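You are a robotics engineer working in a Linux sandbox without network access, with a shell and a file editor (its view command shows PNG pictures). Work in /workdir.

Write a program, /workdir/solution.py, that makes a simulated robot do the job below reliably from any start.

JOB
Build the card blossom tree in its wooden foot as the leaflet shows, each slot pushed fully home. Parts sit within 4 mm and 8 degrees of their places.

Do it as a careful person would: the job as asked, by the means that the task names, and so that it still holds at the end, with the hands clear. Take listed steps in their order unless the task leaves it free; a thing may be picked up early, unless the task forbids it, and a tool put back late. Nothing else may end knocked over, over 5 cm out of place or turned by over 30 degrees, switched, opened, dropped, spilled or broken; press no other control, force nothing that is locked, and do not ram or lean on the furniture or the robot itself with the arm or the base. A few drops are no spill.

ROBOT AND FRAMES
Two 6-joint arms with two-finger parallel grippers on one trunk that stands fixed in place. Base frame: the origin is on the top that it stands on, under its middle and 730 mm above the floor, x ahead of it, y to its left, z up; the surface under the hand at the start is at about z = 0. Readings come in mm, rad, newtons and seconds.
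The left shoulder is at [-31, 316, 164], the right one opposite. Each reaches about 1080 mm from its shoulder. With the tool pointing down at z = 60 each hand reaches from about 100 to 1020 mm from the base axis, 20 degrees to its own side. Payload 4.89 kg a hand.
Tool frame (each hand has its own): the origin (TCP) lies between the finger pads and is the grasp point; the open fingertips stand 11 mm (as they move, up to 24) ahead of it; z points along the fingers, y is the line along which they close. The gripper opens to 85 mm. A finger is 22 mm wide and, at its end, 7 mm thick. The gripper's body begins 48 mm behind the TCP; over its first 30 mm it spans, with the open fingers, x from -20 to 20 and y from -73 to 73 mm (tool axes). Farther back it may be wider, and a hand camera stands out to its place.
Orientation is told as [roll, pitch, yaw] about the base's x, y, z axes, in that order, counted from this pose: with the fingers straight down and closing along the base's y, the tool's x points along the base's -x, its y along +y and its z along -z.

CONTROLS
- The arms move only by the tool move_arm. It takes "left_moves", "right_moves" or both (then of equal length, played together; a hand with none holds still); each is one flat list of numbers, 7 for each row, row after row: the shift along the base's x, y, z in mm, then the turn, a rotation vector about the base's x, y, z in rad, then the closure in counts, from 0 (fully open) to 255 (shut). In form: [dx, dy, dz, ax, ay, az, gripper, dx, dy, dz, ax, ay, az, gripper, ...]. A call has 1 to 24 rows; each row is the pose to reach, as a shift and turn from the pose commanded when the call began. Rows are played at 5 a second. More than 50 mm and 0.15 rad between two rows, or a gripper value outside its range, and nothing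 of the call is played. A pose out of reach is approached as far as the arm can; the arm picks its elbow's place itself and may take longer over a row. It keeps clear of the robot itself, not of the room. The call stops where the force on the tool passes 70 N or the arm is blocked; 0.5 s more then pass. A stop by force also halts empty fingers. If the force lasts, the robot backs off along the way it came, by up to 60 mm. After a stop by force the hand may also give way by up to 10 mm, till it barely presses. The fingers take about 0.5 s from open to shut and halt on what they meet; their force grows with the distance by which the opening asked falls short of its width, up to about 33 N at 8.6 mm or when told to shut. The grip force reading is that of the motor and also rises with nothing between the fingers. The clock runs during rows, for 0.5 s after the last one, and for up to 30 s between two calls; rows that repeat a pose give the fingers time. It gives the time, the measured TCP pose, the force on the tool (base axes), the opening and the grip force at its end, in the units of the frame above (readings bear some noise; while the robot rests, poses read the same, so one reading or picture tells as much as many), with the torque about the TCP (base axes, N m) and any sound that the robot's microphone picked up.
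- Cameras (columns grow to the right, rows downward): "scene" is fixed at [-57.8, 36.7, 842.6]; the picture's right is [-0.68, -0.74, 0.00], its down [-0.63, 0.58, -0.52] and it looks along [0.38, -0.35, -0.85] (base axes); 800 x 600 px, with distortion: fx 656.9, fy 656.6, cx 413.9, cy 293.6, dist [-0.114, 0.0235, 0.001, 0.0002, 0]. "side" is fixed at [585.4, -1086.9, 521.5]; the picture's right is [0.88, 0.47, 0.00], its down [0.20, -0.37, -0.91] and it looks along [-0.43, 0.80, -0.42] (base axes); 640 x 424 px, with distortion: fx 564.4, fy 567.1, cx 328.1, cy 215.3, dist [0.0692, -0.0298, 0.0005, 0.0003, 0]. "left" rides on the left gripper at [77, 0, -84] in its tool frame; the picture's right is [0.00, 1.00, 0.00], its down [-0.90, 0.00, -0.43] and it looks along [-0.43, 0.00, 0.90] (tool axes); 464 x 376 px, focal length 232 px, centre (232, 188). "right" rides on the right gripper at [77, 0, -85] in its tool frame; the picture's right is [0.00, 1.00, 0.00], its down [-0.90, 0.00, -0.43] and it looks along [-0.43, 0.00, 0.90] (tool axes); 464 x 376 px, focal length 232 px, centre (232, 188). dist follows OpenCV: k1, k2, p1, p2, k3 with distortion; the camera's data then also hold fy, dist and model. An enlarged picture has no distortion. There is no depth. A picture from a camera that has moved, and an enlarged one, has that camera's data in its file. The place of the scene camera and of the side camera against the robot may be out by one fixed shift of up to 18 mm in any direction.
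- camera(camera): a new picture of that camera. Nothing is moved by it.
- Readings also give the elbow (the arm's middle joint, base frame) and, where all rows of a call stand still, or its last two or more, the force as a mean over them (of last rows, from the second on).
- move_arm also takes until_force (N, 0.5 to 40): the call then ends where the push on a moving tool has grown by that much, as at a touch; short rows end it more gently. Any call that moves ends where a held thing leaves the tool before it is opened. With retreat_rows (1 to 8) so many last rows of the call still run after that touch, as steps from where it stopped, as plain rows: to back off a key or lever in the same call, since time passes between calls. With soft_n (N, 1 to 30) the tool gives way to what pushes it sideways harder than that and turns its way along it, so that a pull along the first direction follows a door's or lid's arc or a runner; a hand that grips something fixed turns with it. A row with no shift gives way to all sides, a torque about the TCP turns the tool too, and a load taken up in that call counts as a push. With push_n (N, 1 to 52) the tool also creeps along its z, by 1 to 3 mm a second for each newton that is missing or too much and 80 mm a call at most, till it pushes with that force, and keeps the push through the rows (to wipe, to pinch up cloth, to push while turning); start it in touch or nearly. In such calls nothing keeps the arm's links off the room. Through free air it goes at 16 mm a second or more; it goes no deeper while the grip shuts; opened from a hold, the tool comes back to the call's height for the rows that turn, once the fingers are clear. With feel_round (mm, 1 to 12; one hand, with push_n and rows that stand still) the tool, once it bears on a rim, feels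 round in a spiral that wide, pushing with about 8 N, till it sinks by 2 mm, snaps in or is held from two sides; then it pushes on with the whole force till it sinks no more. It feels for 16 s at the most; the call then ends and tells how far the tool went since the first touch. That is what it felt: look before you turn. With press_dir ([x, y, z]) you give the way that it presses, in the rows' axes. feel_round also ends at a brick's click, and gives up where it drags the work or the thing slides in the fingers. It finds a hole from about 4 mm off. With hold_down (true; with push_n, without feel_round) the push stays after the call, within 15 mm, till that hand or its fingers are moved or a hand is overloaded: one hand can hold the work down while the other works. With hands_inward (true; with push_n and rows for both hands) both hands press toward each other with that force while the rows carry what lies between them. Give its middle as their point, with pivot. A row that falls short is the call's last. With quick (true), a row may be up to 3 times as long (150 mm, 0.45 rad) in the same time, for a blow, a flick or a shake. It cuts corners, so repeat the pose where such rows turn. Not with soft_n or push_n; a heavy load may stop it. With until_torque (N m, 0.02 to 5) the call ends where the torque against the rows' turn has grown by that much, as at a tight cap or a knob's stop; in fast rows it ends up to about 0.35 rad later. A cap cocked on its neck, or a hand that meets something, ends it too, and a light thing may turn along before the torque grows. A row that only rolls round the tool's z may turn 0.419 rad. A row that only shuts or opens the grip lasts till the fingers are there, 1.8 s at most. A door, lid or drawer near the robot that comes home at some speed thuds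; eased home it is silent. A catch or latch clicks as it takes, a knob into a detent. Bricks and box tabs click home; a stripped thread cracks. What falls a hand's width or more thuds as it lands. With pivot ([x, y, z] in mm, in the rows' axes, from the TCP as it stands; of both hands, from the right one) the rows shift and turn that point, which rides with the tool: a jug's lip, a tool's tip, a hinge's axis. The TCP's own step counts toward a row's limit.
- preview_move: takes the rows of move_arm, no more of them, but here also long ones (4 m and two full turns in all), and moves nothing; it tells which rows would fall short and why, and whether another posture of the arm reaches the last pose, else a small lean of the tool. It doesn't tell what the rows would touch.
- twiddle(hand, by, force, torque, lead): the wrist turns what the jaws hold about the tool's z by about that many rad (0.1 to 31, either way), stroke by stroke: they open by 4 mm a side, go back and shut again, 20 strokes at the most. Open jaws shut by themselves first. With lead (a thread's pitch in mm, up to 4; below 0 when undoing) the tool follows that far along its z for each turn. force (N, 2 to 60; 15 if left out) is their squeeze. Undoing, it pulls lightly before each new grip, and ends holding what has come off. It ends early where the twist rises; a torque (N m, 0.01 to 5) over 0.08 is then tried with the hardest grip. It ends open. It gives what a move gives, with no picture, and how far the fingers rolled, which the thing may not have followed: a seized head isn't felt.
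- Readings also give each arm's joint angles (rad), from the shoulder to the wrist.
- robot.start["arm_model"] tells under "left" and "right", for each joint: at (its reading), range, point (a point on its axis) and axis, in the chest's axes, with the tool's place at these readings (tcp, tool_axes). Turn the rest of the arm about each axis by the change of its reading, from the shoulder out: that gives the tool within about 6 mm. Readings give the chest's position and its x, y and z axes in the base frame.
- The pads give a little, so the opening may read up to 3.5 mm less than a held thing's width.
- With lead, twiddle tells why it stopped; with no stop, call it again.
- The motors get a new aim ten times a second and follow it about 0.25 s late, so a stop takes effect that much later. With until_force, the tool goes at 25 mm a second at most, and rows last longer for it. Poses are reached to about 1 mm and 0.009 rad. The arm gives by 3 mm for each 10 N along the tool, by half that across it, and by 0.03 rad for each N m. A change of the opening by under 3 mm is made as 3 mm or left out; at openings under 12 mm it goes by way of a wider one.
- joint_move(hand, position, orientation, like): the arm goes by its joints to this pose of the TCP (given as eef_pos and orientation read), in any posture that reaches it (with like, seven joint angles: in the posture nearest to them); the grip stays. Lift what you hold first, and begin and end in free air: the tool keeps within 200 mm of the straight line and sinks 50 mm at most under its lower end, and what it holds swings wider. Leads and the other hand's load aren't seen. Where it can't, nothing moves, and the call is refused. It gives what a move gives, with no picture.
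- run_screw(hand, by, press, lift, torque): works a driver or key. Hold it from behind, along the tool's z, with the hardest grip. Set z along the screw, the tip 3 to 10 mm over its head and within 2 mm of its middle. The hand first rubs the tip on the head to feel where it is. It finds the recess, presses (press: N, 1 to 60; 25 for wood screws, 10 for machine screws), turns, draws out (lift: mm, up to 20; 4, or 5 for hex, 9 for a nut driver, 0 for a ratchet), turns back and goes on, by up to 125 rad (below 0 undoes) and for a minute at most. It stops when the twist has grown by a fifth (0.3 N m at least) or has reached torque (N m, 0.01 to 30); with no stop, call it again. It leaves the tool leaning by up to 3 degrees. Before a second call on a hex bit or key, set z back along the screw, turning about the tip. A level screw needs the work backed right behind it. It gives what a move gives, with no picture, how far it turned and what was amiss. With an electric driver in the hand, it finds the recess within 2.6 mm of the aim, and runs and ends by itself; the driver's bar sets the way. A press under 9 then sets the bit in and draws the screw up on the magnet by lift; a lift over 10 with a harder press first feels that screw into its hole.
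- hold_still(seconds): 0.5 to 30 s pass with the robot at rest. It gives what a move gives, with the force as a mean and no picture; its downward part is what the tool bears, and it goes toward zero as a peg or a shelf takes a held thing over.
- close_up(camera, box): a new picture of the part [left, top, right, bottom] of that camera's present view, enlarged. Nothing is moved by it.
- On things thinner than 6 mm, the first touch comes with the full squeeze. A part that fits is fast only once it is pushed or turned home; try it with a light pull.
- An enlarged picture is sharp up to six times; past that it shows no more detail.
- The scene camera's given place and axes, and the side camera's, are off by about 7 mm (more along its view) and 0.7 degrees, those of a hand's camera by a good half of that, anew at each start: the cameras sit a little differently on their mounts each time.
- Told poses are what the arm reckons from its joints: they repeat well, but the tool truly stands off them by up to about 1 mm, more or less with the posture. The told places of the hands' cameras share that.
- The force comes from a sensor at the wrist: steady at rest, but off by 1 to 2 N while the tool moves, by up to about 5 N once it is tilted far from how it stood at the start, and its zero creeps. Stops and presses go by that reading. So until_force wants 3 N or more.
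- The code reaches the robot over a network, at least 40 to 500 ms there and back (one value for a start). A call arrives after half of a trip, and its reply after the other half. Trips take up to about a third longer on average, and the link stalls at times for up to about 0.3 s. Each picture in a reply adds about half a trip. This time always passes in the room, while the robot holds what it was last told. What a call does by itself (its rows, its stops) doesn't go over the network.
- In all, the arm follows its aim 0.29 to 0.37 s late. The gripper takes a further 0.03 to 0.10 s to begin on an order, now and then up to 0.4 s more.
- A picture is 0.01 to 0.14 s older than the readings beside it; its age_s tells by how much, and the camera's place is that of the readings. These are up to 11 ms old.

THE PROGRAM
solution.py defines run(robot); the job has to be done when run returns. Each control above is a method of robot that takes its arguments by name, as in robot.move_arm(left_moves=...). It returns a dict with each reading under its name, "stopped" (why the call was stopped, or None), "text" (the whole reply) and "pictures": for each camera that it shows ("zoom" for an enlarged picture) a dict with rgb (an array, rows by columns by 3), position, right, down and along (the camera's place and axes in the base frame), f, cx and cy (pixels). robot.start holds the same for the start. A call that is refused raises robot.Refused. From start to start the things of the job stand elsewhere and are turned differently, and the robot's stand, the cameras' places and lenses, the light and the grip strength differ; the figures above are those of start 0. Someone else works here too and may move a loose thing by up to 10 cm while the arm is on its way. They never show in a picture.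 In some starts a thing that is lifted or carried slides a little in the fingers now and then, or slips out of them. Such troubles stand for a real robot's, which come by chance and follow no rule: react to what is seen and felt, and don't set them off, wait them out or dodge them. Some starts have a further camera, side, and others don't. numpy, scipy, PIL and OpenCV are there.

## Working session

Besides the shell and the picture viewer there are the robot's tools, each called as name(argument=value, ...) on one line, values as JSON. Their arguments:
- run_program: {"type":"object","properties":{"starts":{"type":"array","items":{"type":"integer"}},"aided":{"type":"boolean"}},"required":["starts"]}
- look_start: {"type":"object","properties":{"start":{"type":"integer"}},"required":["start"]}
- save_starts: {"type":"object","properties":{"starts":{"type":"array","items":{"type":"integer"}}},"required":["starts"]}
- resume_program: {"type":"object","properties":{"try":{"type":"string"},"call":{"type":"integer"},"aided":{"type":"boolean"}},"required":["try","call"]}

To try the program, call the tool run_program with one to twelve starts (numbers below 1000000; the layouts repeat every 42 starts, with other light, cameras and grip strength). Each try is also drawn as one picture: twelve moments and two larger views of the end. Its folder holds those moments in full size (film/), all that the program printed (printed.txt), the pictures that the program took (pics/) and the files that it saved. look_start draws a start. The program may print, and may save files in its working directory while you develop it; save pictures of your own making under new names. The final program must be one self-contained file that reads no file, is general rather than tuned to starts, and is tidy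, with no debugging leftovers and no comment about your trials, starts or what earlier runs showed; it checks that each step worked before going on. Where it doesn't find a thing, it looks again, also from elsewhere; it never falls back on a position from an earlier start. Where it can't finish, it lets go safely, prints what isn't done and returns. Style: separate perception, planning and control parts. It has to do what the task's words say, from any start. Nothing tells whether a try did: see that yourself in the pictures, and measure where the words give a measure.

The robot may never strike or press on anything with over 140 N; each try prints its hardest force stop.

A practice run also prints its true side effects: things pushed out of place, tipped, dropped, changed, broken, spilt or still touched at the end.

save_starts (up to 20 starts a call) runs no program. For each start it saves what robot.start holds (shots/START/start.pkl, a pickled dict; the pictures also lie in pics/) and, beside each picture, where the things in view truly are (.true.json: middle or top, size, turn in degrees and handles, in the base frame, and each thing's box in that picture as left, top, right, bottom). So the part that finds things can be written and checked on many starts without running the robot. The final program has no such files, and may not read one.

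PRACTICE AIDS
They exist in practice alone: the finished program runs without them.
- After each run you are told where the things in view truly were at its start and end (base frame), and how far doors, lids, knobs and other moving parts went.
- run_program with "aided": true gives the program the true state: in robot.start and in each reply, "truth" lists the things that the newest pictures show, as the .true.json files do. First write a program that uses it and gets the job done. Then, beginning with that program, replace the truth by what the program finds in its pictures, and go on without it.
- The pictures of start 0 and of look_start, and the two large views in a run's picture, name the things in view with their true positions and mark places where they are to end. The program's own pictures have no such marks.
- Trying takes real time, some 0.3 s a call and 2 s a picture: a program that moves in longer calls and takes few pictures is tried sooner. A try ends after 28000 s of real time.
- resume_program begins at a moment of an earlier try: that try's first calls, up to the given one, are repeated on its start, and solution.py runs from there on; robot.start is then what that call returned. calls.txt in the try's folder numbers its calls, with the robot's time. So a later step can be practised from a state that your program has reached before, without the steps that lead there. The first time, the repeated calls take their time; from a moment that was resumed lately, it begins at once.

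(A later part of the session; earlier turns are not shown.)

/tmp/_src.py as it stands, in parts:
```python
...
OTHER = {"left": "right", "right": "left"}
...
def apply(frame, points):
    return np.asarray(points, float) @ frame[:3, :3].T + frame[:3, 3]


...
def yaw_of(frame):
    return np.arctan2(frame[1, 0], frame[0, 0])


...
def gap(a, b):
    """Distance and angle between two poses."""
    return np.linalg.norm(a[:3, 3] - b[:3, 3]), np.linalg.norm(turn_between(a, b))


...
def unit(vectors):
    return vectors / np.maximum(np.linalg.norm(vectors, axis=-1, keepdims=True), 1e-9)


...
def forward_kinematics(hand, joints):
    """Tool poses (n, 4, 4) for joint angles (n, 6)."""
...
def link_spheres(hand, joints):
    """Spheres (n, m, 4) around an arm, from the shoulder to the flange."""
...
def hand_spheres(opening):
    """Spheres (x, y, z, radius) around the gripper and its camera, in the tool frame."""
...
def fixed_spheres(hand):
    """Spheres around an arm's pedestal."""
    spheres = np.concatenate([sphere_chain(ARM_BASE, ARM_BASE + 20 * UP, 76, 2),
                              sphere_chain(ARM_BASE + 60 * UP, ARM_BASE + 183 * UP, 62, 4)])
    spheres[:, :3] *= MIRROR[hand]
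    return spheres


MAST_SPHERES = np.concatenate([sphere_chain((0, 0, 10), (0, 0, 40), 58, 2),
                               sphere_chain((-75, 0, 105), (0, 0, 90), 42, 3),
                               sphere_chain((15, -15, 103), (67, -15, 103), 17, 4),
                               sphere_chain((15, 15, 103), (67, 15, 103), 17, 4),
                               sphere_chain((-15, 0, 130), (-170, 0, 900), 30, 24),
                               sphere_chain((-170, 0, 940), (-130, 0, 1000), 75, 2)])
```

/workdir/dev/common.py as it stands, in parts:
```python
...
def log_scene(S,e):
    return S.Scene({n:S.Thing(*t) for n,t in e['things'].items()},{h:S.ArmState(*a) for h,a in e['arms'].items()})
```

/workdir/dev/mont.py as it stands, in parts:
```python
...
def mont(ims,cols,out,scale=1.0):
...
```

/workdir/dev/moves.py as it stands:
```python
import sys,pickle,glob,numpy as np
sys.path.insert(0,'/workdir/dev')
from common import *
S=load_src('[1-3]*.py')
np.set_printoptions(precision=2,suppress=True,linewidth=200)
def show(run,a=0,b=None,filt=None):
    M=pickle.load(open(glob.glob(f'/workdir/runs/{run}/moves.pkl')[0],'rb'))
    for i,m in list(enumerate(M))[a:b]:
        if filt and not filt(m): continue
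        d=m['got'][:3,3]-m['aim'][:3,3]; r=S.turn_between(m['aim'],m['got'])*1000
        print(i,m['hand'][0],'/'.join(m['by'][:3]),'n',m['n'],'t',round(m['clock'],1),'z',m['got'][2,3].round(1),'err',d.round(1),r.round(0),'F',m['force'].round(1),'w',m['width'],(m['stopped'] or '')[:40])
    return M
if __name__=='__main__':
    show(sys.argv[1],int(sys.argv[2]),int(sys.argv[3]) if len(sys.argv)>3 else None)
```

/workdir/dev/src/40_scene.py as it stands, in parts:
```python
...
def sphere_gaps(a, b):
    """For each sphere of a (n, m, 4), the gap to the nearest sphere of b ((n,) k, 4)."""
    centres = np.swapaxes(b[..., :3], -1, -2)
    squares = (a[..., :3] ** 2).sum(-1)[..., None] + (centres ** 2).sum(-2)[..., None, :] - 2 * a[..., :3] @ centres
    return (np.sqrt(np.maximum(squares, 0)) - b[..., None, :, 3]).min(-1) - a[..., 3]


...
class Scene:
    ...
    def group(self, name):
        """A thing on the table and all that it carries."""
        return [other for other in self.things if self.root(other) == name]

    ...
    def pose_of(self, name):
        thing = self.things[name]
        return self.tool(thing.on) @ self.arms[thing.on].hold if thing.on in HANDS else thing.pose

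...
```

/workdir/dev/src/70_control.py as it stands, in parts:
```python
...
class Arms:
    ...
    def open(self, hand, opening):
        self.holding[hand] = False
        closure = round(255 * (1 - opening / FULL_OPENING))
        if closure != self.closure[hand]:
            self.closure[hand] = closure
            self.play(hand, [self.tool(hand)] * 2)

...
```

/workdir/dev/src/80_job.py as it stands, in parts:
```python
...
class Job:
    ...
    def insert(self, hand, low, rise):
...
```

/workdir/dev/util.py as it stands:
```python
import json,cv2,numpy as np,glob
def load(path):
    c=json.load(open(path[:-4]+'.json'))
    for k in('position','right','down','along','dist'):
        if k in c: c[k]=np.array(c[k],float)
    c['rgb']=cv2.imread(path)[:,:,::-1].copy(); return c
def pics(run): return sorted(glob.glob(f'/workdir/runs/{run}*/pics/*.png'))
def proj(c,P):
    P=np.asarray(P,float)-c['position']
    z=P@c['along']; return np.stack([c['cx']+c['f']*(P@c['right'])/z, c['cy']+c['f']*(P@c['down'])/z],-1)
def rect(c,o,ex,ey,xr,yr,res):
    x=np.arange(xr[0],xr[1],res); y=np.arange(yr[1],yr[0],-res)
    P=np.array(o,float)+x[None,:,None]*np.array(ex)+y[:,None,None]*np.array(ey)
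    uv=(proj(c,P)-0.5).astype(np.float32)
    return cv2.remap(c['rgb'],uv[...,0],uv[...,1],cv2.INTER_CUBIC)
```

run_program(starts=[40])

```text
start 40: the program ran to its end; ended at 287 s after 1410 calls; force stops 0; side effects: none; picture: runs/020_start40/film.png
truly, at the start (base frame, mm): tree foot middle [222.0, -351.0, 16.0], turned 177.0 degrees; short trunk card middle [159.0, -592.0, 93.0], turned -105.0 degrees; tall trunk card middle [227.0, -611.0, 113.0], turned -105.0 degrees; blossom disc middle [240.0, -202.0, 35.0], turned -78.0 degrees; blossom disc middle [277.0, -194.0, 35.0], turned -78.0 degrees; blossom disc middle [315.0, -186.0, 35.0], turned -78.0 degrees; blossom disc middle [352.0, -178.0, 35.0], turned -78.0 degrees; blossom disc middle [389.0, -170.0, 35.0], turned -78.0 degrees; blossom disc middle [130.0, -65.0, 35.0], turned -91.0 degrees; blossom disc middle [168.0, -65.0, 35.0], turned -91.0 degrees; blossom disc middle [206.0, -66.0, 35.0], turned -91.0 degrees; blossom disc middle [244.0, -66.0, 35.0], turned -91.0 degrees; leaflet middle [613.0, -293.0, 133.0], turned -90.0 degrees; middle post middle [375.0, 93.0, 72.0], turned 90.0 degrees; blossom rack middle [315.0, -186.0, 12.0], turned -78.0 degrees; caddy knob middle [265.0, 83.0, 19.0], turned 90.0 degrees
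truly, at the end (base frame, mm): tree foot middle [222.0, -351.0, 16.0], turned 177.0 degrees; short trunk card middle [159.0, -592.0, 93.0], turned -105.0 degrees; tall trunk card middle [227.0, -611.0, 113.0], turned -105.0 degrees; blossom disc middle [240.0, -202.0, 35.0], turned -78.0 degrees; blossom disc middle [277.0, -194.0, 35.0], turned -78.0 degrees; blossom disc middle [315.0, -186.0, 35.0], turned -78.0 degrees; blossom disc middle [352.0, -178.0, 35.0], turned -78.0 degrees; blossom disc middle [389.0, -170.0, 35.0], turned -78.0 degrees; blossom disc middle [130.0, -65.0, 35.0], turned -91.0 degrees; blossom disc middle [168.0, -65.0, 35.0], turned -91.0 degrees; blossom disc middle [206.0, -66.0, 35.0], turned -91.0 degrees; blossom disc middle [244.0, -66.0, 35.0], turned -91.0 degrees
1400 751.7295813560486
```

```bash
cd /workdir && cat > dev/x_prev_an.py <<'EOF'
import sys,re,collections; sys.path.insert(0,'/workdir/dev')
from moves import *
D=pickle.load(open('/workdir/runs/020_start40/prev.pkl','rb'))
cnt=collections.Counter(); B=[]; FREE=[]
for h,Q,qo,txt in D:
    m=re.search(r'\(row (\d+): ([^;]*); short by ([\d.]+) mm and ([\d.]+) rad',txt)
    if not m:
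        cnt[txt[:40]]+=1
        if 'every row' in txt: FREE+= [(h,q,qo) for q in Q[6:]]
        continue
    cnt[m.group(2)]+=1
    r=int(m.group(1))-1
    FREE+=[(h,q,qo) for q in Q[6:r]]
    if r>0:
        T=S.forward_kinematics(h,Q[r-1:r+1]); d,a=S.gap(*T); sh=1-float(m.group(3))/max(d,1e-6)
        B.append((h,Q[r-1]+np.clip(sh,0,1)*(Q[r]-Q[r-1]),qo,m.group(2),r,d,Q[r]))
if __name__=='__main__':
    print(cnt); print([t for _,_,_,t in D if 'fall' in t][:3])
    def pairs(h,q,qo):
        L=S.link_spheres(h,q)[0]; hs=S.hand_spheres(17.); G=np.c_[S.apply(S.forward_kinematics(h,q)[0],hs[:,:3]),hs[:,3]]; o=S.OTHER[h]
        R={}
        for an,A,bn,Bb in [('upper',L[:20],'mast',S.MAST_SPHERES),('fore',L[20:],'mast',S.MAST_SPHERES),('hand',G,'mast',S.MAST_SPHERES),
              ('fore',L[20:],'ped',S.fixed_spheres(o)),('hand',G,'ped',S.fixed_spheres(o)),('link',L,'olink',S.link_spheres(o,qo)[0]),('hand',G,'olink',S.link_spheres(o,qo)[0]),
              ('wrist',L[37:],'own',np.r_[S.fixed_spheres(h),L[:16]]),('hand',G,'own',np.r_[S.fixed_spheres(h),L[:35]])]:
            Dd=np.linalg.norm(A[:,None,:3]-Bb[None,:,:3],axis=-1)-A[:,None,3]-Bb[None,:,3]; R[an+'-'+bn]=Dd.min()
        return R
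    G=collections.defaultdict(list)
    for h,q,qo,why,r,d,_ in B:
        R=pairs(h,q,qo); k=min(R,key=lambda k:R[k]-(25 if k=='upper-mast' else 0)); G[(h,why,k)].append(R[k])
    for k in sorted(G): print(k,len(G[k]),np.percentile(G[k],[0,10,50,90,100]).round(0))
EOF
python dev/x_prev_an.py
```

```text
Counter({'every row is in reach': 612, "the arm would meet the robot's body": 455, 'the arm would meet the other arm': 185, 'joint 6 at its end (1 is at the shoulder)': 148})
["left hand would fall short: row 22, 23, 24 (row 22: the arm would meet the robot's body; short by 12.0 mm and 0.0 rad; no clear posture reaches the last pose from here; it does with the tool turned by [-0.087, 0.244, -0.07] rad about the base axes)", "left hand would fall short: row 19, 20, 21, 22, 23, 24 (row 19: the arm would meet the robot's body; short by 27.0 mm and 0.052 rad; no clear posture reaches the last pose from here; it does with the tool turned by [-0.506, -0.052, -0.122] rad about the base axes)", "left hand would fall short: row 21, 22, 23, 24 (row 21: the arm would meet the robot's body; short by 10.0 mm and 0.017 rad; no clear posture reaches the last pose from here)"]
('left', 'joint 6 at its end (1 is at the shoulder)', 'fore-mast') 4 [19. 25. 44. 53. 55.]
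('left', 'joint 6 at its end (1 is at the shoulder)', 'hand-mast') 8 [11. 28. 59. 79. 84.]
('left', 'joint 6 at its end (1 is at the shoulder)', 'hand-own') 71 [ 69.  76.  83.  83. 100.]
('left', 'joint 6 at its end (1 is at the shoulder)', 'hand-ped') 2 [30. 33. 41. 50. 52.]
('left', 'joint 6 at its end (1 is at the shoulder)', 'upper-mast') 6 [23. 26. 64. 82. 88.]
('left', 'the arm would meet the other arm', 'fore-mast') 2 [-11.  -7.   9.  24.  28.]
('left', 'the arm would meet the other arm', 'hand-olink') 3 [-7. -6. -2. -2. -2.]
('left', 'the arm would meet the other arm', 'hand-own') 1 [56. 56. 56. 56. 56.]
('left', 'the arm would meet the other arm', 'hand-ped') 115 [-2.  2. 13. 18. 28.]
('left', 'the arm would meet the other arm', 'upper-mast') 36 [-9.  2. 18. 35. 37.]
('left', "the arm would meet the robot's body", 'fore-mast') 71 [-24. -22. -15.  -7.  28.]
('left', "the arm would meet the robot's body", 'hand-mast') 89 [-26. -21. -12.  -4.  15.]
('left', "the arm would meet the robot's body", 'hand-own') 64 [-6. 12. 22. 28. 69.]
('left', "the arm would meet the robot's body", 'hand-ped') 5 [ 9. 10. 12. 21. 28.]
('left', "the arm would meet the robot's body", 'upper-mast') 31 [-18.   1.  17.  29.  86.]
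('right', 'joint 6 at its end (1 is at the shoulder)', 'fore-mast') 5 [24. 25. 41. 79. 92.]
('right', 'joint 6 at its end (1 is at the shoulder)', 'hand-mast') 3 [11. 19. 48. 69. 74.]
('right', 'joint 6 at its end (1 is at the shoulder)', 'hand-own') 49 [54. 81. 83. 83. 90.]
('right', 'the arm would meet the other arm', 'hand-own') 1 [9. 9. 9. 9. 9.]
('right', 'the arm would meet the other arm', 'hand-ped') 24 [-0.  5.  9. 18. 21.]
('right', 'the arm would meet the other arm', 'upper-mast') 3 [13. 13. 14. 73. 87.]
('right', "the arm would meet the robot's body", 'fore-mast') 32 [-22. -20. -13.  -8.   8.]
('right', "the arm would meet the robot's body", 'hand-mast') 61 [-27. -23. -12.  -4.  44.]
('right', "the arm would meet the robot's body", 'hand-own') 84 [-4. 15. 22. 29. 33.]
('right', "the arm would meet the robot's body", 'hand-ped') 2 [23. 25. 29. 33. 34.]
('right', "the arm would meet the robot's body", 'upper-mast') 16 [-5. -4. 12. 26. 47.]
```

```bash
cd /workdir && python -c "import matplotlib" ; cat > dev/x_prev_an2.py <<'EOF'
from x_prev_an import *
import cv2
def scatter(sets,xr,yr,W=900,H=600):
    im=np.full((H,W,3),255,np.uint8)
    for x in np.arange(np.ceil(xr[0]*10)/10,xr[1],0.1):
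        u=int((x-xr[0])/(xr[1]-xr[0])*W); cv2.line(im,(u,0),(u,H),(225,225,225)); cv2.putText(im,f'{x:.1f}',(u,H-4),0,0.35,(0,0,0))
    for y in np.arange(np.ceil(yr[0]*10)/10,yr[1],0.1):
        v=int(H-(y-yr[0])/(yr[1]-yr[0])*H); cv2.line(im,(0,v),(W,v),(225,225,225)); cv2.putText(im,f'{y:.1f}',(0,v),0,0.35,(0,0,0))
    for P,c,r in sets:
        for x,y in P: cv2.circle(im,(int((x-xr[0])/(xr[1]-xr[0])*W),int(H-(y-yr[0])/(yr[1]-yr[0])*H)),r,c,-1)
    return im
if __name__=='__main__':
    j=np.array([b[1] for b in B if 'joint 6' in b[3]]); print(np.sort(j[:,4]).round(2)[::6]); print(np.sort(np.array([f[1][4] for f in FREE]))[[0,10,100,-100,-10,-1]])
    print(np.percentile([b[4] for b in B if 'joint 6' in b[3]],[0,50,100]))
    F=np.array([q[:2] for h,q,_ in FREE]); 
    sets=[(F,(180,180,180),1)]
    for h,why,c in(('left','body',(0,0,255)),('right','body',(0,128,255)),('left','other',(255,0,0))):
        sets.append(([b[1][:2] for b in B if b[0]==h and why in b[3]],c,3))
    sets.append(([(1.25,1.03),(1.22,.81),(1.2,.92)],(0,160,0),5))
    cv2.imwrite('/tmp/a.png',scatter(sets,(0.6,2.4),(-0.4,1.5)))
EOF
cd dev && python x_prev_an2.py
```

```text
[1.01 1.48 1.54 1.56 1.57 1.57 1.57 1.57 1.57 1.57 1.57 1.57 1.57 1.57 1.57 1.57 1.57 1.57 1.57 1.6  1.63 1.73 1.8  1.88 2.03]
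[0.53 0.65 0.79 2.48 2.58 2.62]
[ 3.  5. 21.]Traceback (most recent call last):
  File "<string>", line 1, in <module>
    import matplotlib
ModuleNotFoundError: No module named 'matplotlib'
```

View /tmp/a.png

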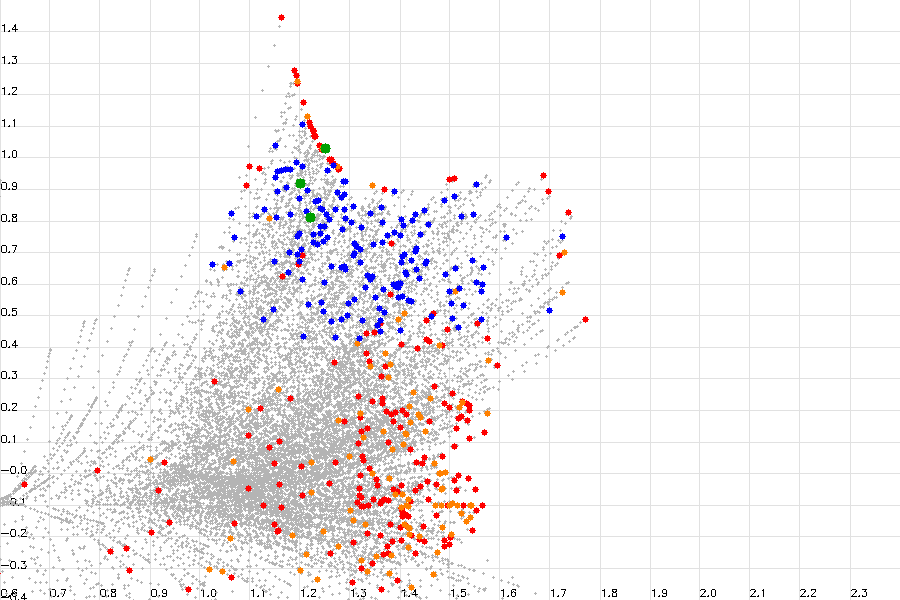

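```bash
cd /workdir/dev && cat > x_prev_an3.py <<'EOF'
from x_prev_an import *
hs=S.hand_spheres(17.)
print(len(hs))
rows=collections.defaultdict(list)
for h,q,qo,why,r,d,_ in B:
    if 'joint' in why or d>40: continue
    o=S.OTHER[h]; T=S.forward_kinematics(h,q)[0]; L=S.link_spheres(h,q)[0]; G=np.c_[S.apply(T,hs[:,:3]),hs[:,3]]
    best=None
    for an,A,bn,Bb,off in[('hand',G,'ped',S.fixed_spheres(o),0),('fore',L[20:],'ped',S.fixed_spheres(o),0),('hand',G,'oL',S.link_spheres(o,qo)[0],0),('link',L,'oL',S.link_spheres(o,qo)[0],0),('hand',G,'ownped',S.fixed_spheres(h),0),('hand',G,'own',L[:35],0),('wrist',L[37:],'own',np.r_[S.fixed_spheres(h),L[:16]],0),('hand',G,'mast',S.MAST_SPHERES,-30),('fore',L[20:],'mast',S.MAST_SPHERES,-30),('up',L[:20],'mast',S.MAST_SPHERES[:14],0)]:
        Dd=np.linalg.norm(A[:,None,:3]-Bb[None,:,:3],axis=-1)-A[:,None,3]-Bb[None,:,3]
        a,b=np.unravel_index(Dd.argmin(),Dd.shape)
        if best is None or Dd.min()-off<best[0]: best=(Dd.min()-off,an,bn,a,b,Dd.min())
    _,an,bn,a,b,g=best
    if an=='hand': a=a%17 if a<34 else a
    rows[(an,bn,why[-4:],int(a) if an=='hand' else '')].append((round(g),int(b)))
for k in sorted(rows,key=str): print(k,' '.join(f'{g}({b})' for g,b in sorted(rows[k])[::max(1,len(rows[k])//14)]),'max',max(rows[k]))
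print(hs[[8,9,10,11,12,13,14,15,16,34,35,36,37]])
EOF
python x_prev_an3.py
```

```text
38
('fore', 'mast', ' arm', '') -11(22) max (-11, 22)
('fore', 'mast', 'body', '') -24(27) -21(26) -19(25) -17(20) -16(21) -15(19) -14(20) -13(19) -12(18) -12(23) -11(19) -9(18) -7(17) -6(17) max (28, 25)
('fore', 'ped', ' arm', '') 2(5) 3(5) 3(5) 3(5) 9(5) 10(5) max (10, 5)
('fore', 'ped', 'body', '') 20(5) 55(5) 69(5) max (69, 5)
('hand', 'mast', 'body', 0) -16(3) -13(8) -12(17) -11(6) -11(20) -10(6) -5(14) -3(1) -3(14) 44(20) max (44, 20)
('hand', 'mast', 'body', 10) -20(10) -18(7) -7(18) -7(19) -6(17) -5(16) -4(16) -4(16) -4(18) -4(19) 2(14) max (2, 14)
('hand', 'mast', 'body', 11) -11(20) -11(22) -9(20) -9(21) -8(22) -7(16) -5(18) -3(18) max (-3, 18)
('hand', 'mast', 'body', 12) -10(20) -10(22) -9(19) -8(20) -7(17) -7(18) -6(17) -6(20) -6(21) -5(15) -5(16) -5(18) -5(18) -4(14) -4(17) -4(20) -3(17) -3(17) -2(16) -2(17) max (-2, 17)
('hand', 'mast', 'body', 13) -19(12) max (-19, 12)
('hand', 'mast', 'body', 14) -22(8) -7(18) max (-7, 18)
('hand', 'mast', 'body', 15) -26(26) -22(24) -20(19) -20(23) -17(21) -17(22) -16(20) -14(17) -14(22) -13(17) -12(21) -9(14) 11(18) 15(8) max (15, 8)
('hand', 'mast', 'body', 16) -24(25) -23(26) -20(22) -19(23) -15(21) -13(15) 4(24) max (4, 24)
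('hand', 'mast', 'body', 3) -14(11) max (-14, 11)
('hand', 'mast', 'body', 36) -25(25) -21(23) -21(25) -19(6) -19(24) -18(21) -17(21) -16(20) -15(19) -14(17) -13(16) -13(22) -12(15) -12(17) -9(15) -8(4) -7(13) max (-7, 13)
('hand', 'mast', 'body', 4) -18(6) -14(1) -10(4) -10(21) -9(18) -8(4) -8(16) -8(18) -7(17) -7(18) -5(1) -5(16) -4(4) -4(13) -4(15) -4(15) -4(16) max (-4, 16)
('hand', 'mast', 'body', 8) -22(10) max (-22, 10)
('hand', 'mast', 'body', 9) -27(11) -26(8) -17(7) max (-17, 7)
('hand', 'oL', ' arm', 0) -2(8) max (-2, 8)
('hand', 'oL', ' arm', 12) 1(11) max (1, 11)
('hand', 'oL', ' arm', 15) -6(11) max (-6, 11)
('hand', 'oL', ' arm', 36) -2(9) 10(7) max (10, 7)
('hand', 'oL', ' arm', 4) -7(8) -2(9) 5(7) max (5, 7)
('hand', 'oL', 'body', 10) 9(7) max (9, 7)
('hand', 'oL', 'body', 12) 19(8) max (19, 8)
('hand', 'own', ' arm', 35) 45(34) 56(34) 63(34) max (63, 34)
('hand', 'own', ' arm', 36) 9(31) max (9, 31)
('hand', 'own', 'body', 0) -6(7) -2(8) 10(1) 13(1) 15(3) 17(0) 17(7) 19(3) 22(0) 22(2) 22(2) 23(3) 23(6) 24(2) 25(3) 28(2) 29(3) max (31, 3)
('hand', 'own', 'body', 10) 12(3) 12(3) 15(3) 17(3) 19(1) 22(3) 23(2) 24(0) 24(2) 24(2) 26(3) 27(0) 27(2) 27(3) 27(3) 27(3) 29(2) 29(2) 29(3) 31(2) max (31, 2)
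('hand', 'own', 'body', 11) 23(1) 25(3) 27(2) 28(2) 32(3) max (32, 3)
('hand', 'own', 'body', 12) 10(1) 14(1) 14(3) 14(3) 17(3) 21(0) 22(0) 22(1) 23(3) 26(2) 28(3) 30(2) 30(3) max (30, 3)
('hand', 'own', 'body', 15) 19(2) 24(1) 24(2) 26(2) max (26, 2)
('hand', 'own', 'body', 16) 30(31) 51(33) max (51, 33)
('hand', 'own', 'body', 2) 9(3) max (9, 3)
('hand', 'own', 'body', 35) 49(34) 60(34) 64(34) 66(34) 68(34) 69(34) 70(34) 71(34) 71(34) 80(34) max (80, 34)
('hand', 'own', 'body', 36) 5(3) 7(31) 16(2) 16(2) 16(3) 16(3) 17(3) 18(2) 18(2) 18(3) 19(2) 21(3) 23(2) 35(31) 35(32) max (45, 1)
('hand', 'own', 'body', 4) -6(8) 14(3) 16(0) 16(3) 18(7) 19(3) 21(2) 22(2) 22(3) 23(2) 24(3) 24(3) 25(2) 26(2) 26(3) 27(2) 29(3) 30(2) 64(6) max (64, 6)
('hand', 'own', 'body', 8) 13(3) max (13, 3)
('hand', 'own', 'body', 9) 18(3) 23(3) max (23, 3)
('hand', 'ownped', 'body', 0) 16(3) 20(5) 21(4) 22(5) 23(4) 24(1) 25(1) 26(5) 27(5) 33(1) max (33, 1)
('hand', 'ownped', 'body', 4) 19(1) 20(3) 21(5) 27(5) 33(1) 54(5) max (54, 5)
('hand', 'ped', ' arm', 0) 5(5) 10(5) 11(5) 11(5) 12(5) 13(5) 14(4) 15(5) 15(5) 16(5) 17(5) 17(5) 18(5) 20(4) 20(5) max (22, 4)
('hand', 'ped', ' arm', 10) 7(5) 8(5) 11(5) 11(5) 11(5) 11(5) 13(5) 13(5) 13(5) 13(5) 15(5) 16(5) 18(5) 19(5) 19(5) max (19, 5)
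('hand', 'ped', ' arm', 11) 5(5) 6(5) 6(5) 6(5) 7(5) 8(5) 9(5) 10(5) 11(5) 14(5) 14(5) 15(5) 15(5) 16(5) 16(5) 18(5) 19(5) max (19, 5)
('hand', 'ped', ' arm', 12) 5(5) 5(5) 6(5) 6(5) 9(5) 9(5) 9(5) 9(5) 10(5) 11(5) 12(5) 13(5) 13(5) 13(5) 14(5) 18(5) 20(5) 21(4) max (21, 4)
('hand', 'ped', ' arm', 15) 0(5) 0(5) 0(5) 5(5) 5(5) 7(5) 7(5) 7(5) 8(5) 8(5) 11(5) 12(5) 14(5) max (14, 5)
('hand', 'ped', ' arm', 16) 0(5) 4(5) 10(5) max (10, 5)
('hand', 'ped', ' arm', 2) 17(5) max (17, 5)
('hand', 'ped', ' arm', 36) -2(5) -2(5) 0(5) 0(5) 0(5) 1(5) 1(5) 1(5) 2(5) 2(5) 2(5) 5(5) 6(5) 7(5) 7(5) 9(5) 10(5) 10(5) 10(5) 11(4) 11(5) 13(4) 14(4) 14(5) 14(5) 16(5) 18(5) max (18, 5)
('hand', 'ped', ' arm', 4) 3(5) 7(5) 7(5) 7(5) 9(5) 10(5) 11(5) 12(5) 13(5) 14(5) 14(5) 17(5) 18(5) 18(5) 19(5) 20(5) 21(5) 28(5) max (28, 5)
('hand', 'ped', ' arm', 5) 13(5) max (13, 5)
('hand', 'ped', ' arm', 8) 5(5) 16(5) max (16, 5)
('hand', 'ped', ' arm', 9) 9(5) 18(5) max (18, 5)
('hand', 'ped', 'body', 0) 12(3) 23(1) 23(5) 28(3) 34(3) 38(3) max (38, 3)
('hand', 'ped', 'body', 10) 11(5) max (11, 5)
('hand', 'ped', 'body', 12) 32(5) 49(4) 72(4) max (72, 4)
('hand', 'ped', 'body', 15) 31(5) 70(5) max (70, 5)
('hand', 'ped', 'body', 36) 16(5) 29(5) 49(5) 58(5) max (58, 5)
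('hand', 'ped', 'body', 4) 9(3) 12(3) 12(3) max (12, 3)
('link', 'oL', 'body', '') 35(22) 60(16) max (60, 16)
('up', 'mast', 'body', '') 39(12) max (39, 12)
[[   0.     19.5     5.48    6.  ]
 [   0.     22.5   -24.52   13.  ]
 [   0.     38.4   -42.     13.  ]
 [   0.     48.4   -56.     11.  ]
 [   0.     56.1   -72.4    10.  ]
 [   0.     18.    -66.     19.  ]
 [   0.     30.    -92.     22.  ]
 [ -40.      9.    -94.     21.  ]
 [ -40.      9.   -114.     21.  ]
 [   0.      0.   -105.     38.  ]
 [   0.      0.   -130.     40.  ]
 [  82.      0.   -101.     23.  ]
 [  52.      0.   -116.     14.  ]]
```

```bash
cd /workdir/dev && cat > x_prev_an4.py <<'EOF'
from x_prev_an import *
from scipy.optimize import least_squares
hs=S.hand_spheres(17.)
# boundary points: nearest point of hand surface relative to other pedestal (radius, z)
from x_prev_an2 import scatter,cv2
im=np.full((700,1400,3),255,np.uint8)
def P(r,z,k): return (int(k*700+r*3),int(690-z*2.2))
for k in(0,1):
    for z in range(0,320,20): cv2.line(im,P(0,z,k),P(220,z,k),(230,230,230)); cv2.putText(im,str(z),P(0,z,k),0,0.35,(0,0,0))
    for r in range(0,220,20): cv2.line(im,P(r,0,k),P(r,310,k),(230,230,230)); cv2.putText(im,str(r),P(r,0,k),0,0.35,(0,0,0))
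for h,q,qo,why,r,d,_ in B:
    if 'joint' in why or d>40: continue
    T=S.forward_kinematics(h,q)[0]; G=np.c_[S.apply(T,hs[:,:3]),hs[:,3]]
    for k,o in enumerate((S.OTHER[h],h)):
        Bb=S.fixed_spheres(o); Dd=np.linalg.norm(G[:,None,:3]-Bb[None,:,:3],axis=-1)-G[:,None,3]-Bb[None,:,3]
        a,b=np.unravel_index(Dd.argmin(),Dd.shape)
        sh=S.link_spheres(o,q if k else qo)[0][:16]
        g2=S.sphere_gaps(G[None],sh).min()
        if Dd.min()<45 and g2>Dd.min()+8:
            p=G[a,:3]+G[a,3]*S.unit(Bb[b,:3]-G[a,:3]); rr=np.hypot(*(p-Bb[0,:3])[:2])
            a=a%17 if a<34 else a
            cv2.circle(im,P(rr,p[2],k),4,(0,0,255) if a<9 else (0,160,0) if a<13 else (255,0,0) if a==36 else (0,0,0),-1 if 'body' in why else 1)
cv2.imwrite('/tmp/a.png',im)
EOF
python x_prev_an4.py
```

```text
Traceback (most recent call last):
  File "/workdir/dev/x_prev_an4.py", line 18, in <module>
    g2=S.sphere_gaps(G[None],sh).min()
       ^^^^^^^^^^^^^
AttributeError: module 'S' has no attribute 'sphere_gaps'. Did you mean: 'sphere_chain'?
```

View /tmp/a.png

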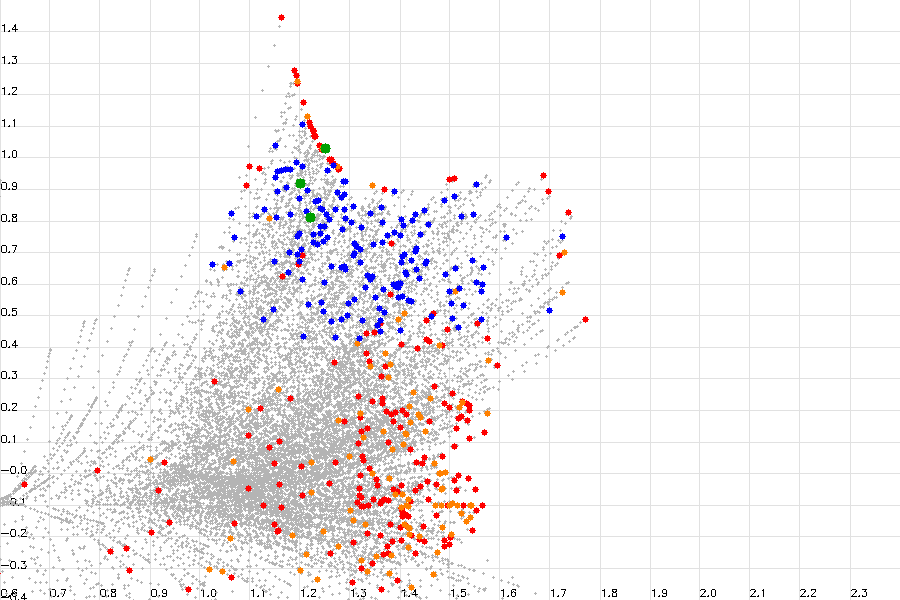

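```bash
cd /workdir/dev && sed -i "s/load_src('\[1-3\]\*.py')/load_src('[1-4]*.py')/" moves.py && python x_prev_an4.py
```

```text
(no output)
```

View /tmp/a.png

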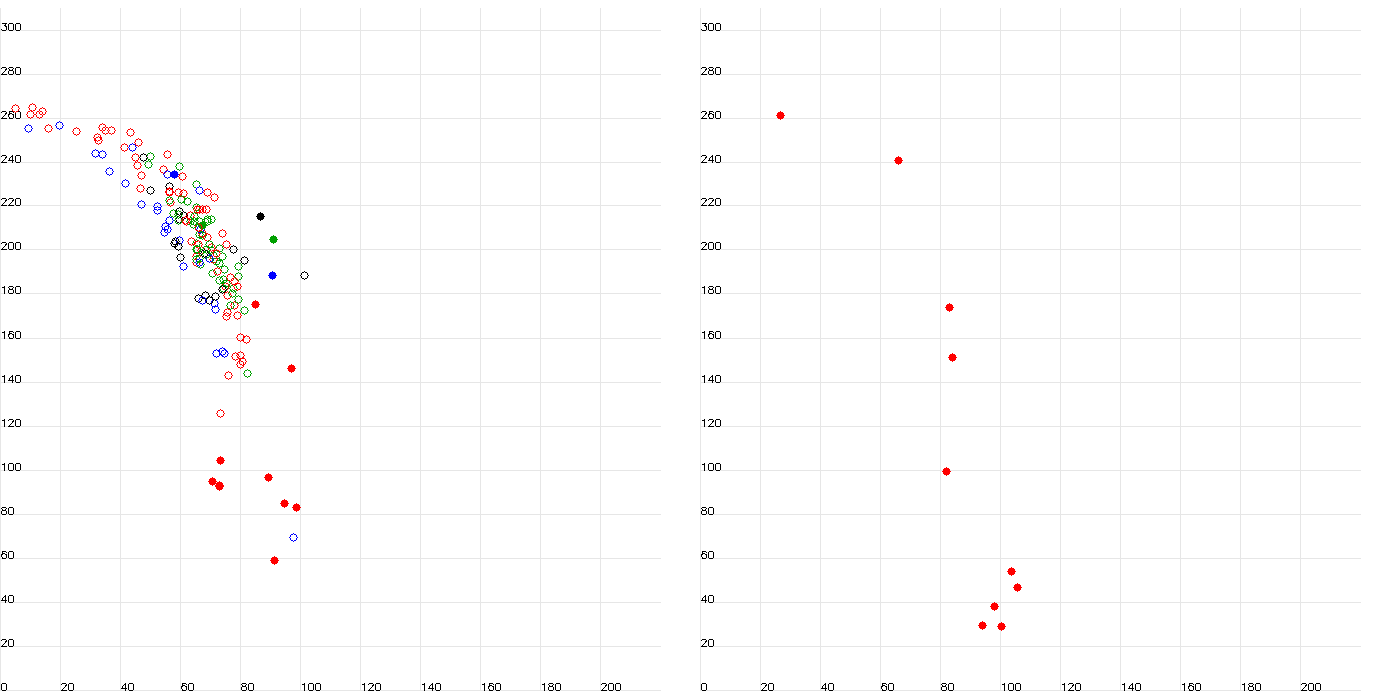

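```bash
cd /workdir/dev && cat > x_prev_an5.py <<'EOF'
from x_prev_an import *
for h,q,qo,why,r,d,_ in sorted(B,key=lambda b:b[1][1]):
    if 'body' in why and q[1]>0.88:
        L=S.link_spheres(h,q)[0]; Bb=S.MAST_SPHERES
        Dd=np.linalg.norm(L[:,None,:3]-Bb[None,:,:3],axis=-1)-L[:,None,3]-Bb[None,:,3]
        a,b=np.unravel_index(Dd.argmin(),Dd.shape)
        print(h[0],q[:3],a,b,round(Dd.min()),L[a].round(0),Bb[b].round(0))
EOF
python x_prev_an5.py
```

```text
l [1.7  0.89 0.88] 23 21 -5 [ -2. -12. 408.  44.] [-69.   0. 398.  30.]
l [1.37 0.9  0.37] 19 22 -3 [-17.  65. 429.  60.] [-76.   0. 431.  30.]
r [1.34 0.91 0.42] 19 21 -1 [ -8. -60. 424.  60.] [-69.   0. 398.  30.]
l [1.09 0.91 1.33] 19 21 74 [ 84.  54. 424.  60.] [-69.   0. 398.  30.]
l [1.5  0.93 0.4 ] 19 22 -18 [-62.  69. 418.  60.] [-76.   0. 431.  30.]
l [1.51 0.93 0.37] 19 22 -18 [-65.  70. 417.  60.] [-76.   0. 431.  30.]
l [1.69 0.94 0.53] 17 21 1 [-47.  86. 414.  60.] [-69.   0. 398.  30.]
l [1.28 0.96 0.88] 19 21 10 [ 20.  43. 406.  60.] [-69.   0. 398.  30.]
l [1.12 0.97 0.81] 19 20 64 [ 80.  41. 405.  60.] [-62.   0. 364.  30.]
l [1.28 0.97 0.8 ] 19 21 9 [ 20.  43. 405.  60.] [-69.   0. 398.  30.]
l [1.1  0.97 0.9 ] 19 20 71 [ 89.  41. 404.  60.] [-62.   0. 364.  30.]
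r [1.27 0.97 0.51] 19 21 10 [ 22. -41. 403.  60.] [-69.   0. 398.  30.]
l [1.27 0.98 0.44] 19 21 12 [ 25.  39. 400.  60.] [-69.   0. 398.  30.]
l [1.26 0.99 0.84] 19 20 13 [ 28.  37. 397.  60.] [-62.   0. 364.  30.]
l [1.26 0.99 0.5 ] 19 20 12 [ 28.  36. 396.  60.] [-62.   0. 364.  30.]
l [1.26 0.99 0.49] 19 20 13 [ 29.  36. 396.  60.] [-62.   0. 364.  30.]
l [1.25 1.03 0.61] 19 20 14 [ 36.  29. 384.  60.] [-62.   0. 364.  30.]
l [1.24 1.03 0.54] 19 20 16 [ 38.  28. 384.  60.] [-62.   0. 364.  30.]
r [1.24 1.03 0.62] 19 20 15 [ 37. -28. 382.  60.] [-62.   0. 364.  30.]
l [1.24 1.03 0.75] 19 20 16 [ 39.  27. 381.  60.] [-62.   0. 364.  30.]
l [1.24 1.04 0.46] 19 20 17 [ 40.  26. 380.  60.] [-62.   0. 364.  30.]
l [1.23 1.07 0.78] 19 20 20 [ 46.  20. 369.  60.] [-62.   0. 364.  30.]
l [1.23 1.07 0.61] 19 19 20 [ 46.  20. 369.  60.] [-55.   0. 331.  30.]
l [1.23 1.07 0.64] 19 19 20 [ 46.  19. 368.  60.] [-55.   0. 331.  30.]
l [1.23 1.08 0.71] 19 19 20 [ 49.  17. 363.  60.] [-55.   0. 331.  30.]
l [1.23 1.09 0.42] 19 19 20 [ 49.  16. 362.  60.] [-55.   0. 331.  30.]
l [1.22 1.1  0.72] 19 19 21 [ 52.  14. 357.  60.] [-55.   0. 331.  30.]
l [1.22 1.11 0.45] 19 19 22 [ 54.  12. 352.  60.] [-55.   0. 331.  30.]
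r [1.22 1.13 0.55] 19 19 23 [ 56.  -8. 345.  60.] [-55.   0. 331.  30.]
l [1.21 1.17 0.53] 19 18 25 [ 62.   1. 328.  60.] [-49.   0. 297.  30.]
l [1.2  1.23 0.74] 19 18 29 [ 70.  -7. 304.  60.] [-49.   0. 297.  30.]
r [1.19 1.24 0.28] 19 17 29 [ 71.   8. 301.  60.] [-42.   0. 264.  30.]
l [1.19 1.26 0.25] 19 17 29 [ 73. -11. 293.  60.] [-42.   0. 264.  30.]
l [1.19 1.28 0.34] 19 17 30 [ 75. -12. 287.  60.] [-42.   0. 264.  30.]
l [1.16 1.44 0.34] 13 15 26 [ 70.  49. 208.  54.] [-28.   0. 197.  30.]
```

```bash
cd /workdir/dev && python - <<'EOF'
from x_prev_an import *
hub=np.array([0.5,-0.1,1.2,1.1,np.pi/2,0.0]); out=[]
for h,q,qo,why,r,d,qr in B:
    if 'joint' in why:
        out.append((round(S.gap(S.forward_kinematics(h,hub)[0],S.forward_kinematics(h,qr)[0])[1],2),round(qr[5],2),r))
print(sorted(out)[:12]); print(sorted(out,key=lambda o:-abs(o[1]))[:10])
F=np.array([q for h,q,_ in FREE]); print(F.min(0),F.max(0))
EOF
cd /workdir; python dev/moves.py 018_start14 | grep -n insert | head -12;  python dev/moves.py 018_start28 | grep insert | head -12
```

```text
[(np.float64(2.27), np.float64(1.76), 3), (np.float64(2.39), np.float64(1.33), 4), (np.float64(2.46), np.float64(1.6), 4), (np.float64(2.53), np.float64(1.68), 3), (np.float64(2.57), np.float64(1.87), 5), (np.float64(2.59), np.float64(-2.91), 5), (np.float64(2.61), np.float64(-2.96), 5), (np.float64(2.63), np.float64(0.57), 5), (np.float64(2.64), np.float64(-2.9), 5), (np.float64(2.67), np.float64(-2.91), 5), (np.float64(2.67), np.float64(0.85), 5), (np.float64(2.68), np.float64(-2.93), 5)]
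[(np.float64(2.77), np.float64(-2.98), 5), (np.float64(2.85), np.float64(-2.97), 5), (np.float64(2.61), np.float64(-2.96), 5), (np.float64(2.83), np.float64(-2.96), 5), (np.float64(2.76), np.float64(-2.96), 5), (np.float64(2.74), np.float64(-2.95), 5), (np.float64(2.96), np.float64(-2.94), 5), (np.float64(2.68), np.float64(-2.93), 5), (np.float64(2.82), np.float64(-2.93), 5), (np.float64(3.05), np.float64(-2.92), 5)]
[-2.89 -1.21  0.24  0.28  0.53 -2.9 ] [2.02 1.42 2.78 3.88 2.62 2.97]Traceback (most recent call last):
  File "/workdir/dev/moves.py", line 14, in <module>
    show(sys.argv[1],int(sys.argv[2]),int(sys.argv[3]) if len(sys.argv)>3 else None)
                         ~~~~~~~~^^^
IndexError: list index out of range
Traceback (most recent call last):
  File "/workdir/dev/moves.py", line 14, in <module>
    show(sys.argv[1],int(sys.argv[2]),int(sys.argv[3]) if len(sys.argv)>3 else None)
                         ~~~~~~~~^^^
IndexError: list index out of range
```

```bash
cd /workdir; python -c "
import pickle; d=pickle.load(open('shots/0/start.pkl','rb')); print(d['arm_model']['left']['range'])"; python dev/moves.py 018_start14 0 | grep -E "insert" | head -9;  python dev/moves.py 018_start28 0 | grep insert | head -9
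```

```text
[[-2.96706, 2.96706], [-1.65806, 1.95477], [0.0, 0.0], [0.03491, 2.86234], [-1.15192, 4.76475], [-2.96706, 2.96706], [-3.05433, 3.05433]]
46 l <genexpr>/slide/insert n 5 t 132.6 z 169.3 err [ 0.  -0.4  0.7] [-2. -5.  4.] F [ 0.7 -0.1  0.3] w 2.9 
47 l <genexpr>/slide/insert n 15 t 136.6 z 141.8 err [-0.1 -0.6  2.2] [-1. -5. -3.] F [0.1 0.3 0.9] w 2.9 stopped in row 15 (left hand): the force
70 r <genexpr>/slide/insert n 23 t 187.1 z 276.6 err [ 0.1 -0.   0.9] [ 1. -7. -1.] F [1.2 0.3 0. ] w 2.9 
71 r <genexpr>/slide/insert n 8 t 189.3 z 243.4 err [ 0.1  0.1 -0.6] [-6.  3. -4.] F [0.8 0.  0.4] w 2.9 
72 r <genexpr>/slide/insert n 15 t 193.0 z 217.0 err [ 0.  -0.1  2. ] [1. 2. 5.] F [ 0.9 -1.4  5. ] w 2.9 
93 l <genexpr>/slide/insert n 5 t 234.8 z 193.3 err [-0.1 -0.1  0.3] [-0.  2. -4.] F [-0.4 -0.7  1.1] w 2.5 
94 l <genexpr>/slide/insert n 15 t 237.6 z 177.5 err [-0.1 -0.7 13.5] [-9. -0.  5.] F [ 0.1 -0.5  0. ] w 2.5 stopped in row 11 (left hand): the force
95 l <genexpr>/slide/insert n 5 t 239.2 z 210.6 err [-0.5 -0.  -0.4] [ 8. -3. -4.] F [ 0.3 -0.4  0.3] w 2.5 
101 l <genexpr>/slide/insert n 5 t 247.9 z 192.4 err [ 0.3 -0.2 -0.6] [-2.  7. -4.] F [-0.2 -0.5  0.5] w 2.5 
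36 l <genexpr>/slide/insert n 5 t 91.0 z 168.3 err [-0.1  0.1 -0.3] [ 3.  4. -1.] F [0.2 1.2 0.4] w 2.8 
37 l <genexpr>/slide/insert n 15 t 95.0 z 141.4 err [ 0.4 -0.4  1.8] [ 1.  3. -1.] F [-0.6  0.2  1.7] w 2.8 stopped in row 15 (left hand): the force
56 l <genexpr>/slide/insert n 23 t 128.3 z 274.9 err [-0.4  0.6 -0.4] [-2. -2. -0.] F [ 0.3  0.8 -0.5] w 2.8 
57 l <genexpr>/slide/insert n 8 t 130.6 z 243.3 err [-0.   0.1 -0.3] [-3. -2. -0.] F [0.2 0.4 0. ] w 2.8 
58 l <genexpr>/slide/insert n 15 t 134.2 z 216.8 err [ 0.3 -0.6  2.2] [ 6.  4. -1.] F [-0.3  0.6  4.8] w 2.8 
79 l <genexpr>/slide/insert n 5 t 179.0 z 193.0 err [0.1 0.  0. ] [-7. -6.  6.] F [-0.2  0.2  0.7] w 2.4 
80 l <genexpr>/slide/insert n 15 t 181.8 z 177.5 err [ 0.2 -0.3 13.5] [-4.  6. -3.] F [-0.4  0.9  1.5] w 2.4 stopped in row 11 (left hand): the force
81 l <genexpr>/slide/insert n 5 t 183.5 z 210.9 err [ 0.4  0.6 -0.1] [ 2. -7.  6.] F [ 0.1 -0.1  0. ] w 2.4 
87 l <genexpr>/slide/insert n 5 t 192.1 z 193.4 err [-0.2  0.3  0.4] [ 2. -5.  5.] F [-0.6  0.8  0.4] w 2.4 
```

```bash
cd /workdir; ls runs/018_start14/pics | tr '\n' ' ' | sed 's/[0-9]*_[a-z]*.json//g'; cat runs/018_start14/printed.txt | cut -c1-600; python - <<'EOF'
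import sys; sys.path.insert(0,'/workdir/dev')
from moves import *
for r in('018_start14','018_start28'):
    L=pickle.load(open(f'/workdir/runs/{r}/log.pkl','rb'))
    for e in L[-5:-3]:
        sc=log_scene(S,e); p=sc.arms[e['hand']].part
        print(e['hand'],e['root'],p,[ (n,sc.pose_of(n)[:3,3].round(1).tolist(),round(np.degrees(S.yaw_of(sc.pose_of(n))),1)) for n in sc.things if n in('foot','short','tall',p)])
        print([(t['name'][:5],t['centre'],t['yaw'],t['tilt']) for t in e['truth'] if t['name'][:4] in('tree','shor','tall') or t['centre'][2]>140])
EOF
```

```text
 000_left.png  000_right.png  000_scene.png  000_side.png  011_left.png  012_zoom.png  015_left.png  016_zoom.png  018_left.png  019_zoom.png  022_left.png  023_zoom.png  026_left.png  028_left.png  031_left.png  033_left.png  036_left.png  041_left.png  049_right.png  055_right.png  058_right.png  060_right.png  063_right.png  065_right.png  071_zoom.png  084_zoom.png  100_zoom.png  115_zoom.png  130_zoom.png  144_zoom.png  154_zoom.png  164_zoom.png  174_zoom.png  184_zoom.png  194_zoom.png  205_zoom.png  209_zoom.png l:short in 0.2; r:tall in 0.0; l:rack5.0 in 11.5; trouble: the part bears on the rim of its slot
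in 10.9; trouble: the part bears on the rim of its slot
in 11.1; trouble: the part bears on the rim of its slot
in 11.6; trouble: the part bears on the rim of its slot
in 11.5; trouble: the part bears on the rim of its slot
in 11.2; trouble: the part bears on the rim of its slot
  HELD rack5.0 [-0.6 -0.2  0.8] tilt 20 yaw -137.0 -138
  HELD rack5.0 [0.2 0.6 1. ] tilt 20 yaw 46.0 46
real 516 clock 332.7
left foot rack5.0 [('foot', [144.0, -157.0, 0.0], np.float64(13.0)), ('short', [144.0, -155.0, 12.0], np.float64(13.0)), ('tall', [144.0, -157.0, 12.0], np.float64(103.0)), ('rack5.0', [246.2, -130.8, 182.0], np.float64(102.8))]
[('tree ', [144.0, -157.0, 16.0], 13.0, 0), ('short', [144.0, -157.0, 95.0], 13.0, 0), ('tall ', [144.0, -157.0, 115.0], 103.0, 0), ('bloss', [246.0, -130.0, 182.0], 103.0, 0)]
left foot rack5.0 [('foot', [144.0, -157.0, 0.0], np.float64(13.0)), ('short', [144.0, -155.0, 12.0], np.float64(13.0)), ('tall', [144.0, -157.0, 12.0], np.float64(103.0)), ('rack5.0', [246.0, -131.2, 182.2], np.float64(102.8))]
[('tree ', [144.0, -157.0, 16.0], 13.0, 0), ('short', [144.0, -157.0, 95.0], 13.0, 0), ('tall ', [144.0, -157.0, 115.0], 103.0, 0), ('bloss', [246.0, -130.0, 183.0], 103.0, 0)]
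left foot rack4.1 [('foot', [52.0, -221.0, 0.0], np.float64(142.0)), ('short', [54.0, -223.0, 12.0], np.float64(-128.0)), ('tall', [52.0, -221.0, 12.0], np.float64(142.0)), ('rack4.1', [-10.9, -306.3, 182.6], np.float64(-38.2))]
[('tree ', [52.0, -221.0, 16.0], 142.0, 0), ('short', [52.0, -221.0, 95.0], -128.0, 0), ('tall ', [52.0, -221.0, 115.0], 142.0, 0), ('bloss', [-10.0, -307.0, 183.0], -38.0, 0)]
left foot rack4.1 [('foot', [52.0, -221.0, 0.0], np.float64(142.0)), ('short', [54.0, -223.0, 12.0], np.float64(-128.0)), ('tall', [52.0, -221.0, 12.0], np.float64(142.0)), ('rack4.1', [-10.3, -306.2, 181.9], np.float64(-37.7))]
[('tree ', [52.0, -221.0, 16.0], 142.0, 0), ('short', [52.0, -222.0, 95.0], -128.0, 0), ('tall ', [52.0, -222.0, 115.0], 142.0, 0), ('bloss', [-10.0, -306.0, 182.0], -38.0, 0)]
```

```bash
cd /workdir
cat dev/mont.py; python - <<'EOF'
import sys; sys.path.insert(0,'/workdir/dev')
from util import *; from mont import mont
P=[p for p in pics('018_start27') if '000_' not in p]
print(len(P))
mont(P[:8]+P[8:12],4,'/tmp/a.png',0.9)
mont(P[20:32],4,'/tmp/b.png',0.9)
EOF
```

```text
import sys,cv2,numpy as np
def mont(ims,cols,out,scale=1.0):
    ims=[cv2.imread(i) if isinstance(i,str) else i for i in ims]
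    if scale!=1: ims=[cv2.resize(i,None,fx=scale,fy=scale,interpolation=cv2.INTER_AREA if scale<1 else cv2.INTER_CUBIC) for i in ims]
    h=max(i.shape[0] for i in ims); w=max(i.shape[1] for i in ims)
    rows=(len(ims)+cols-1)//cols
    M=np.zeros((rows*h,cols*w,3),np.uint8)
    for k,i in enumerate(ims):
        if i.ndim==2: i=cv2.cvtColor(i,cv2.COLOR_GRAY2BGR)
        M[k//cols*h:k//cols*h+i.shape[0],k%cols*w:k%cols*w+i.shape[1]]=i
    cv2.imwrite(out,M)
if __name__=='__main__':
    mont(sys.argv[4:],int(sys.argv[2]),sys.argv[1],float(sys.argv[3]))
46
```

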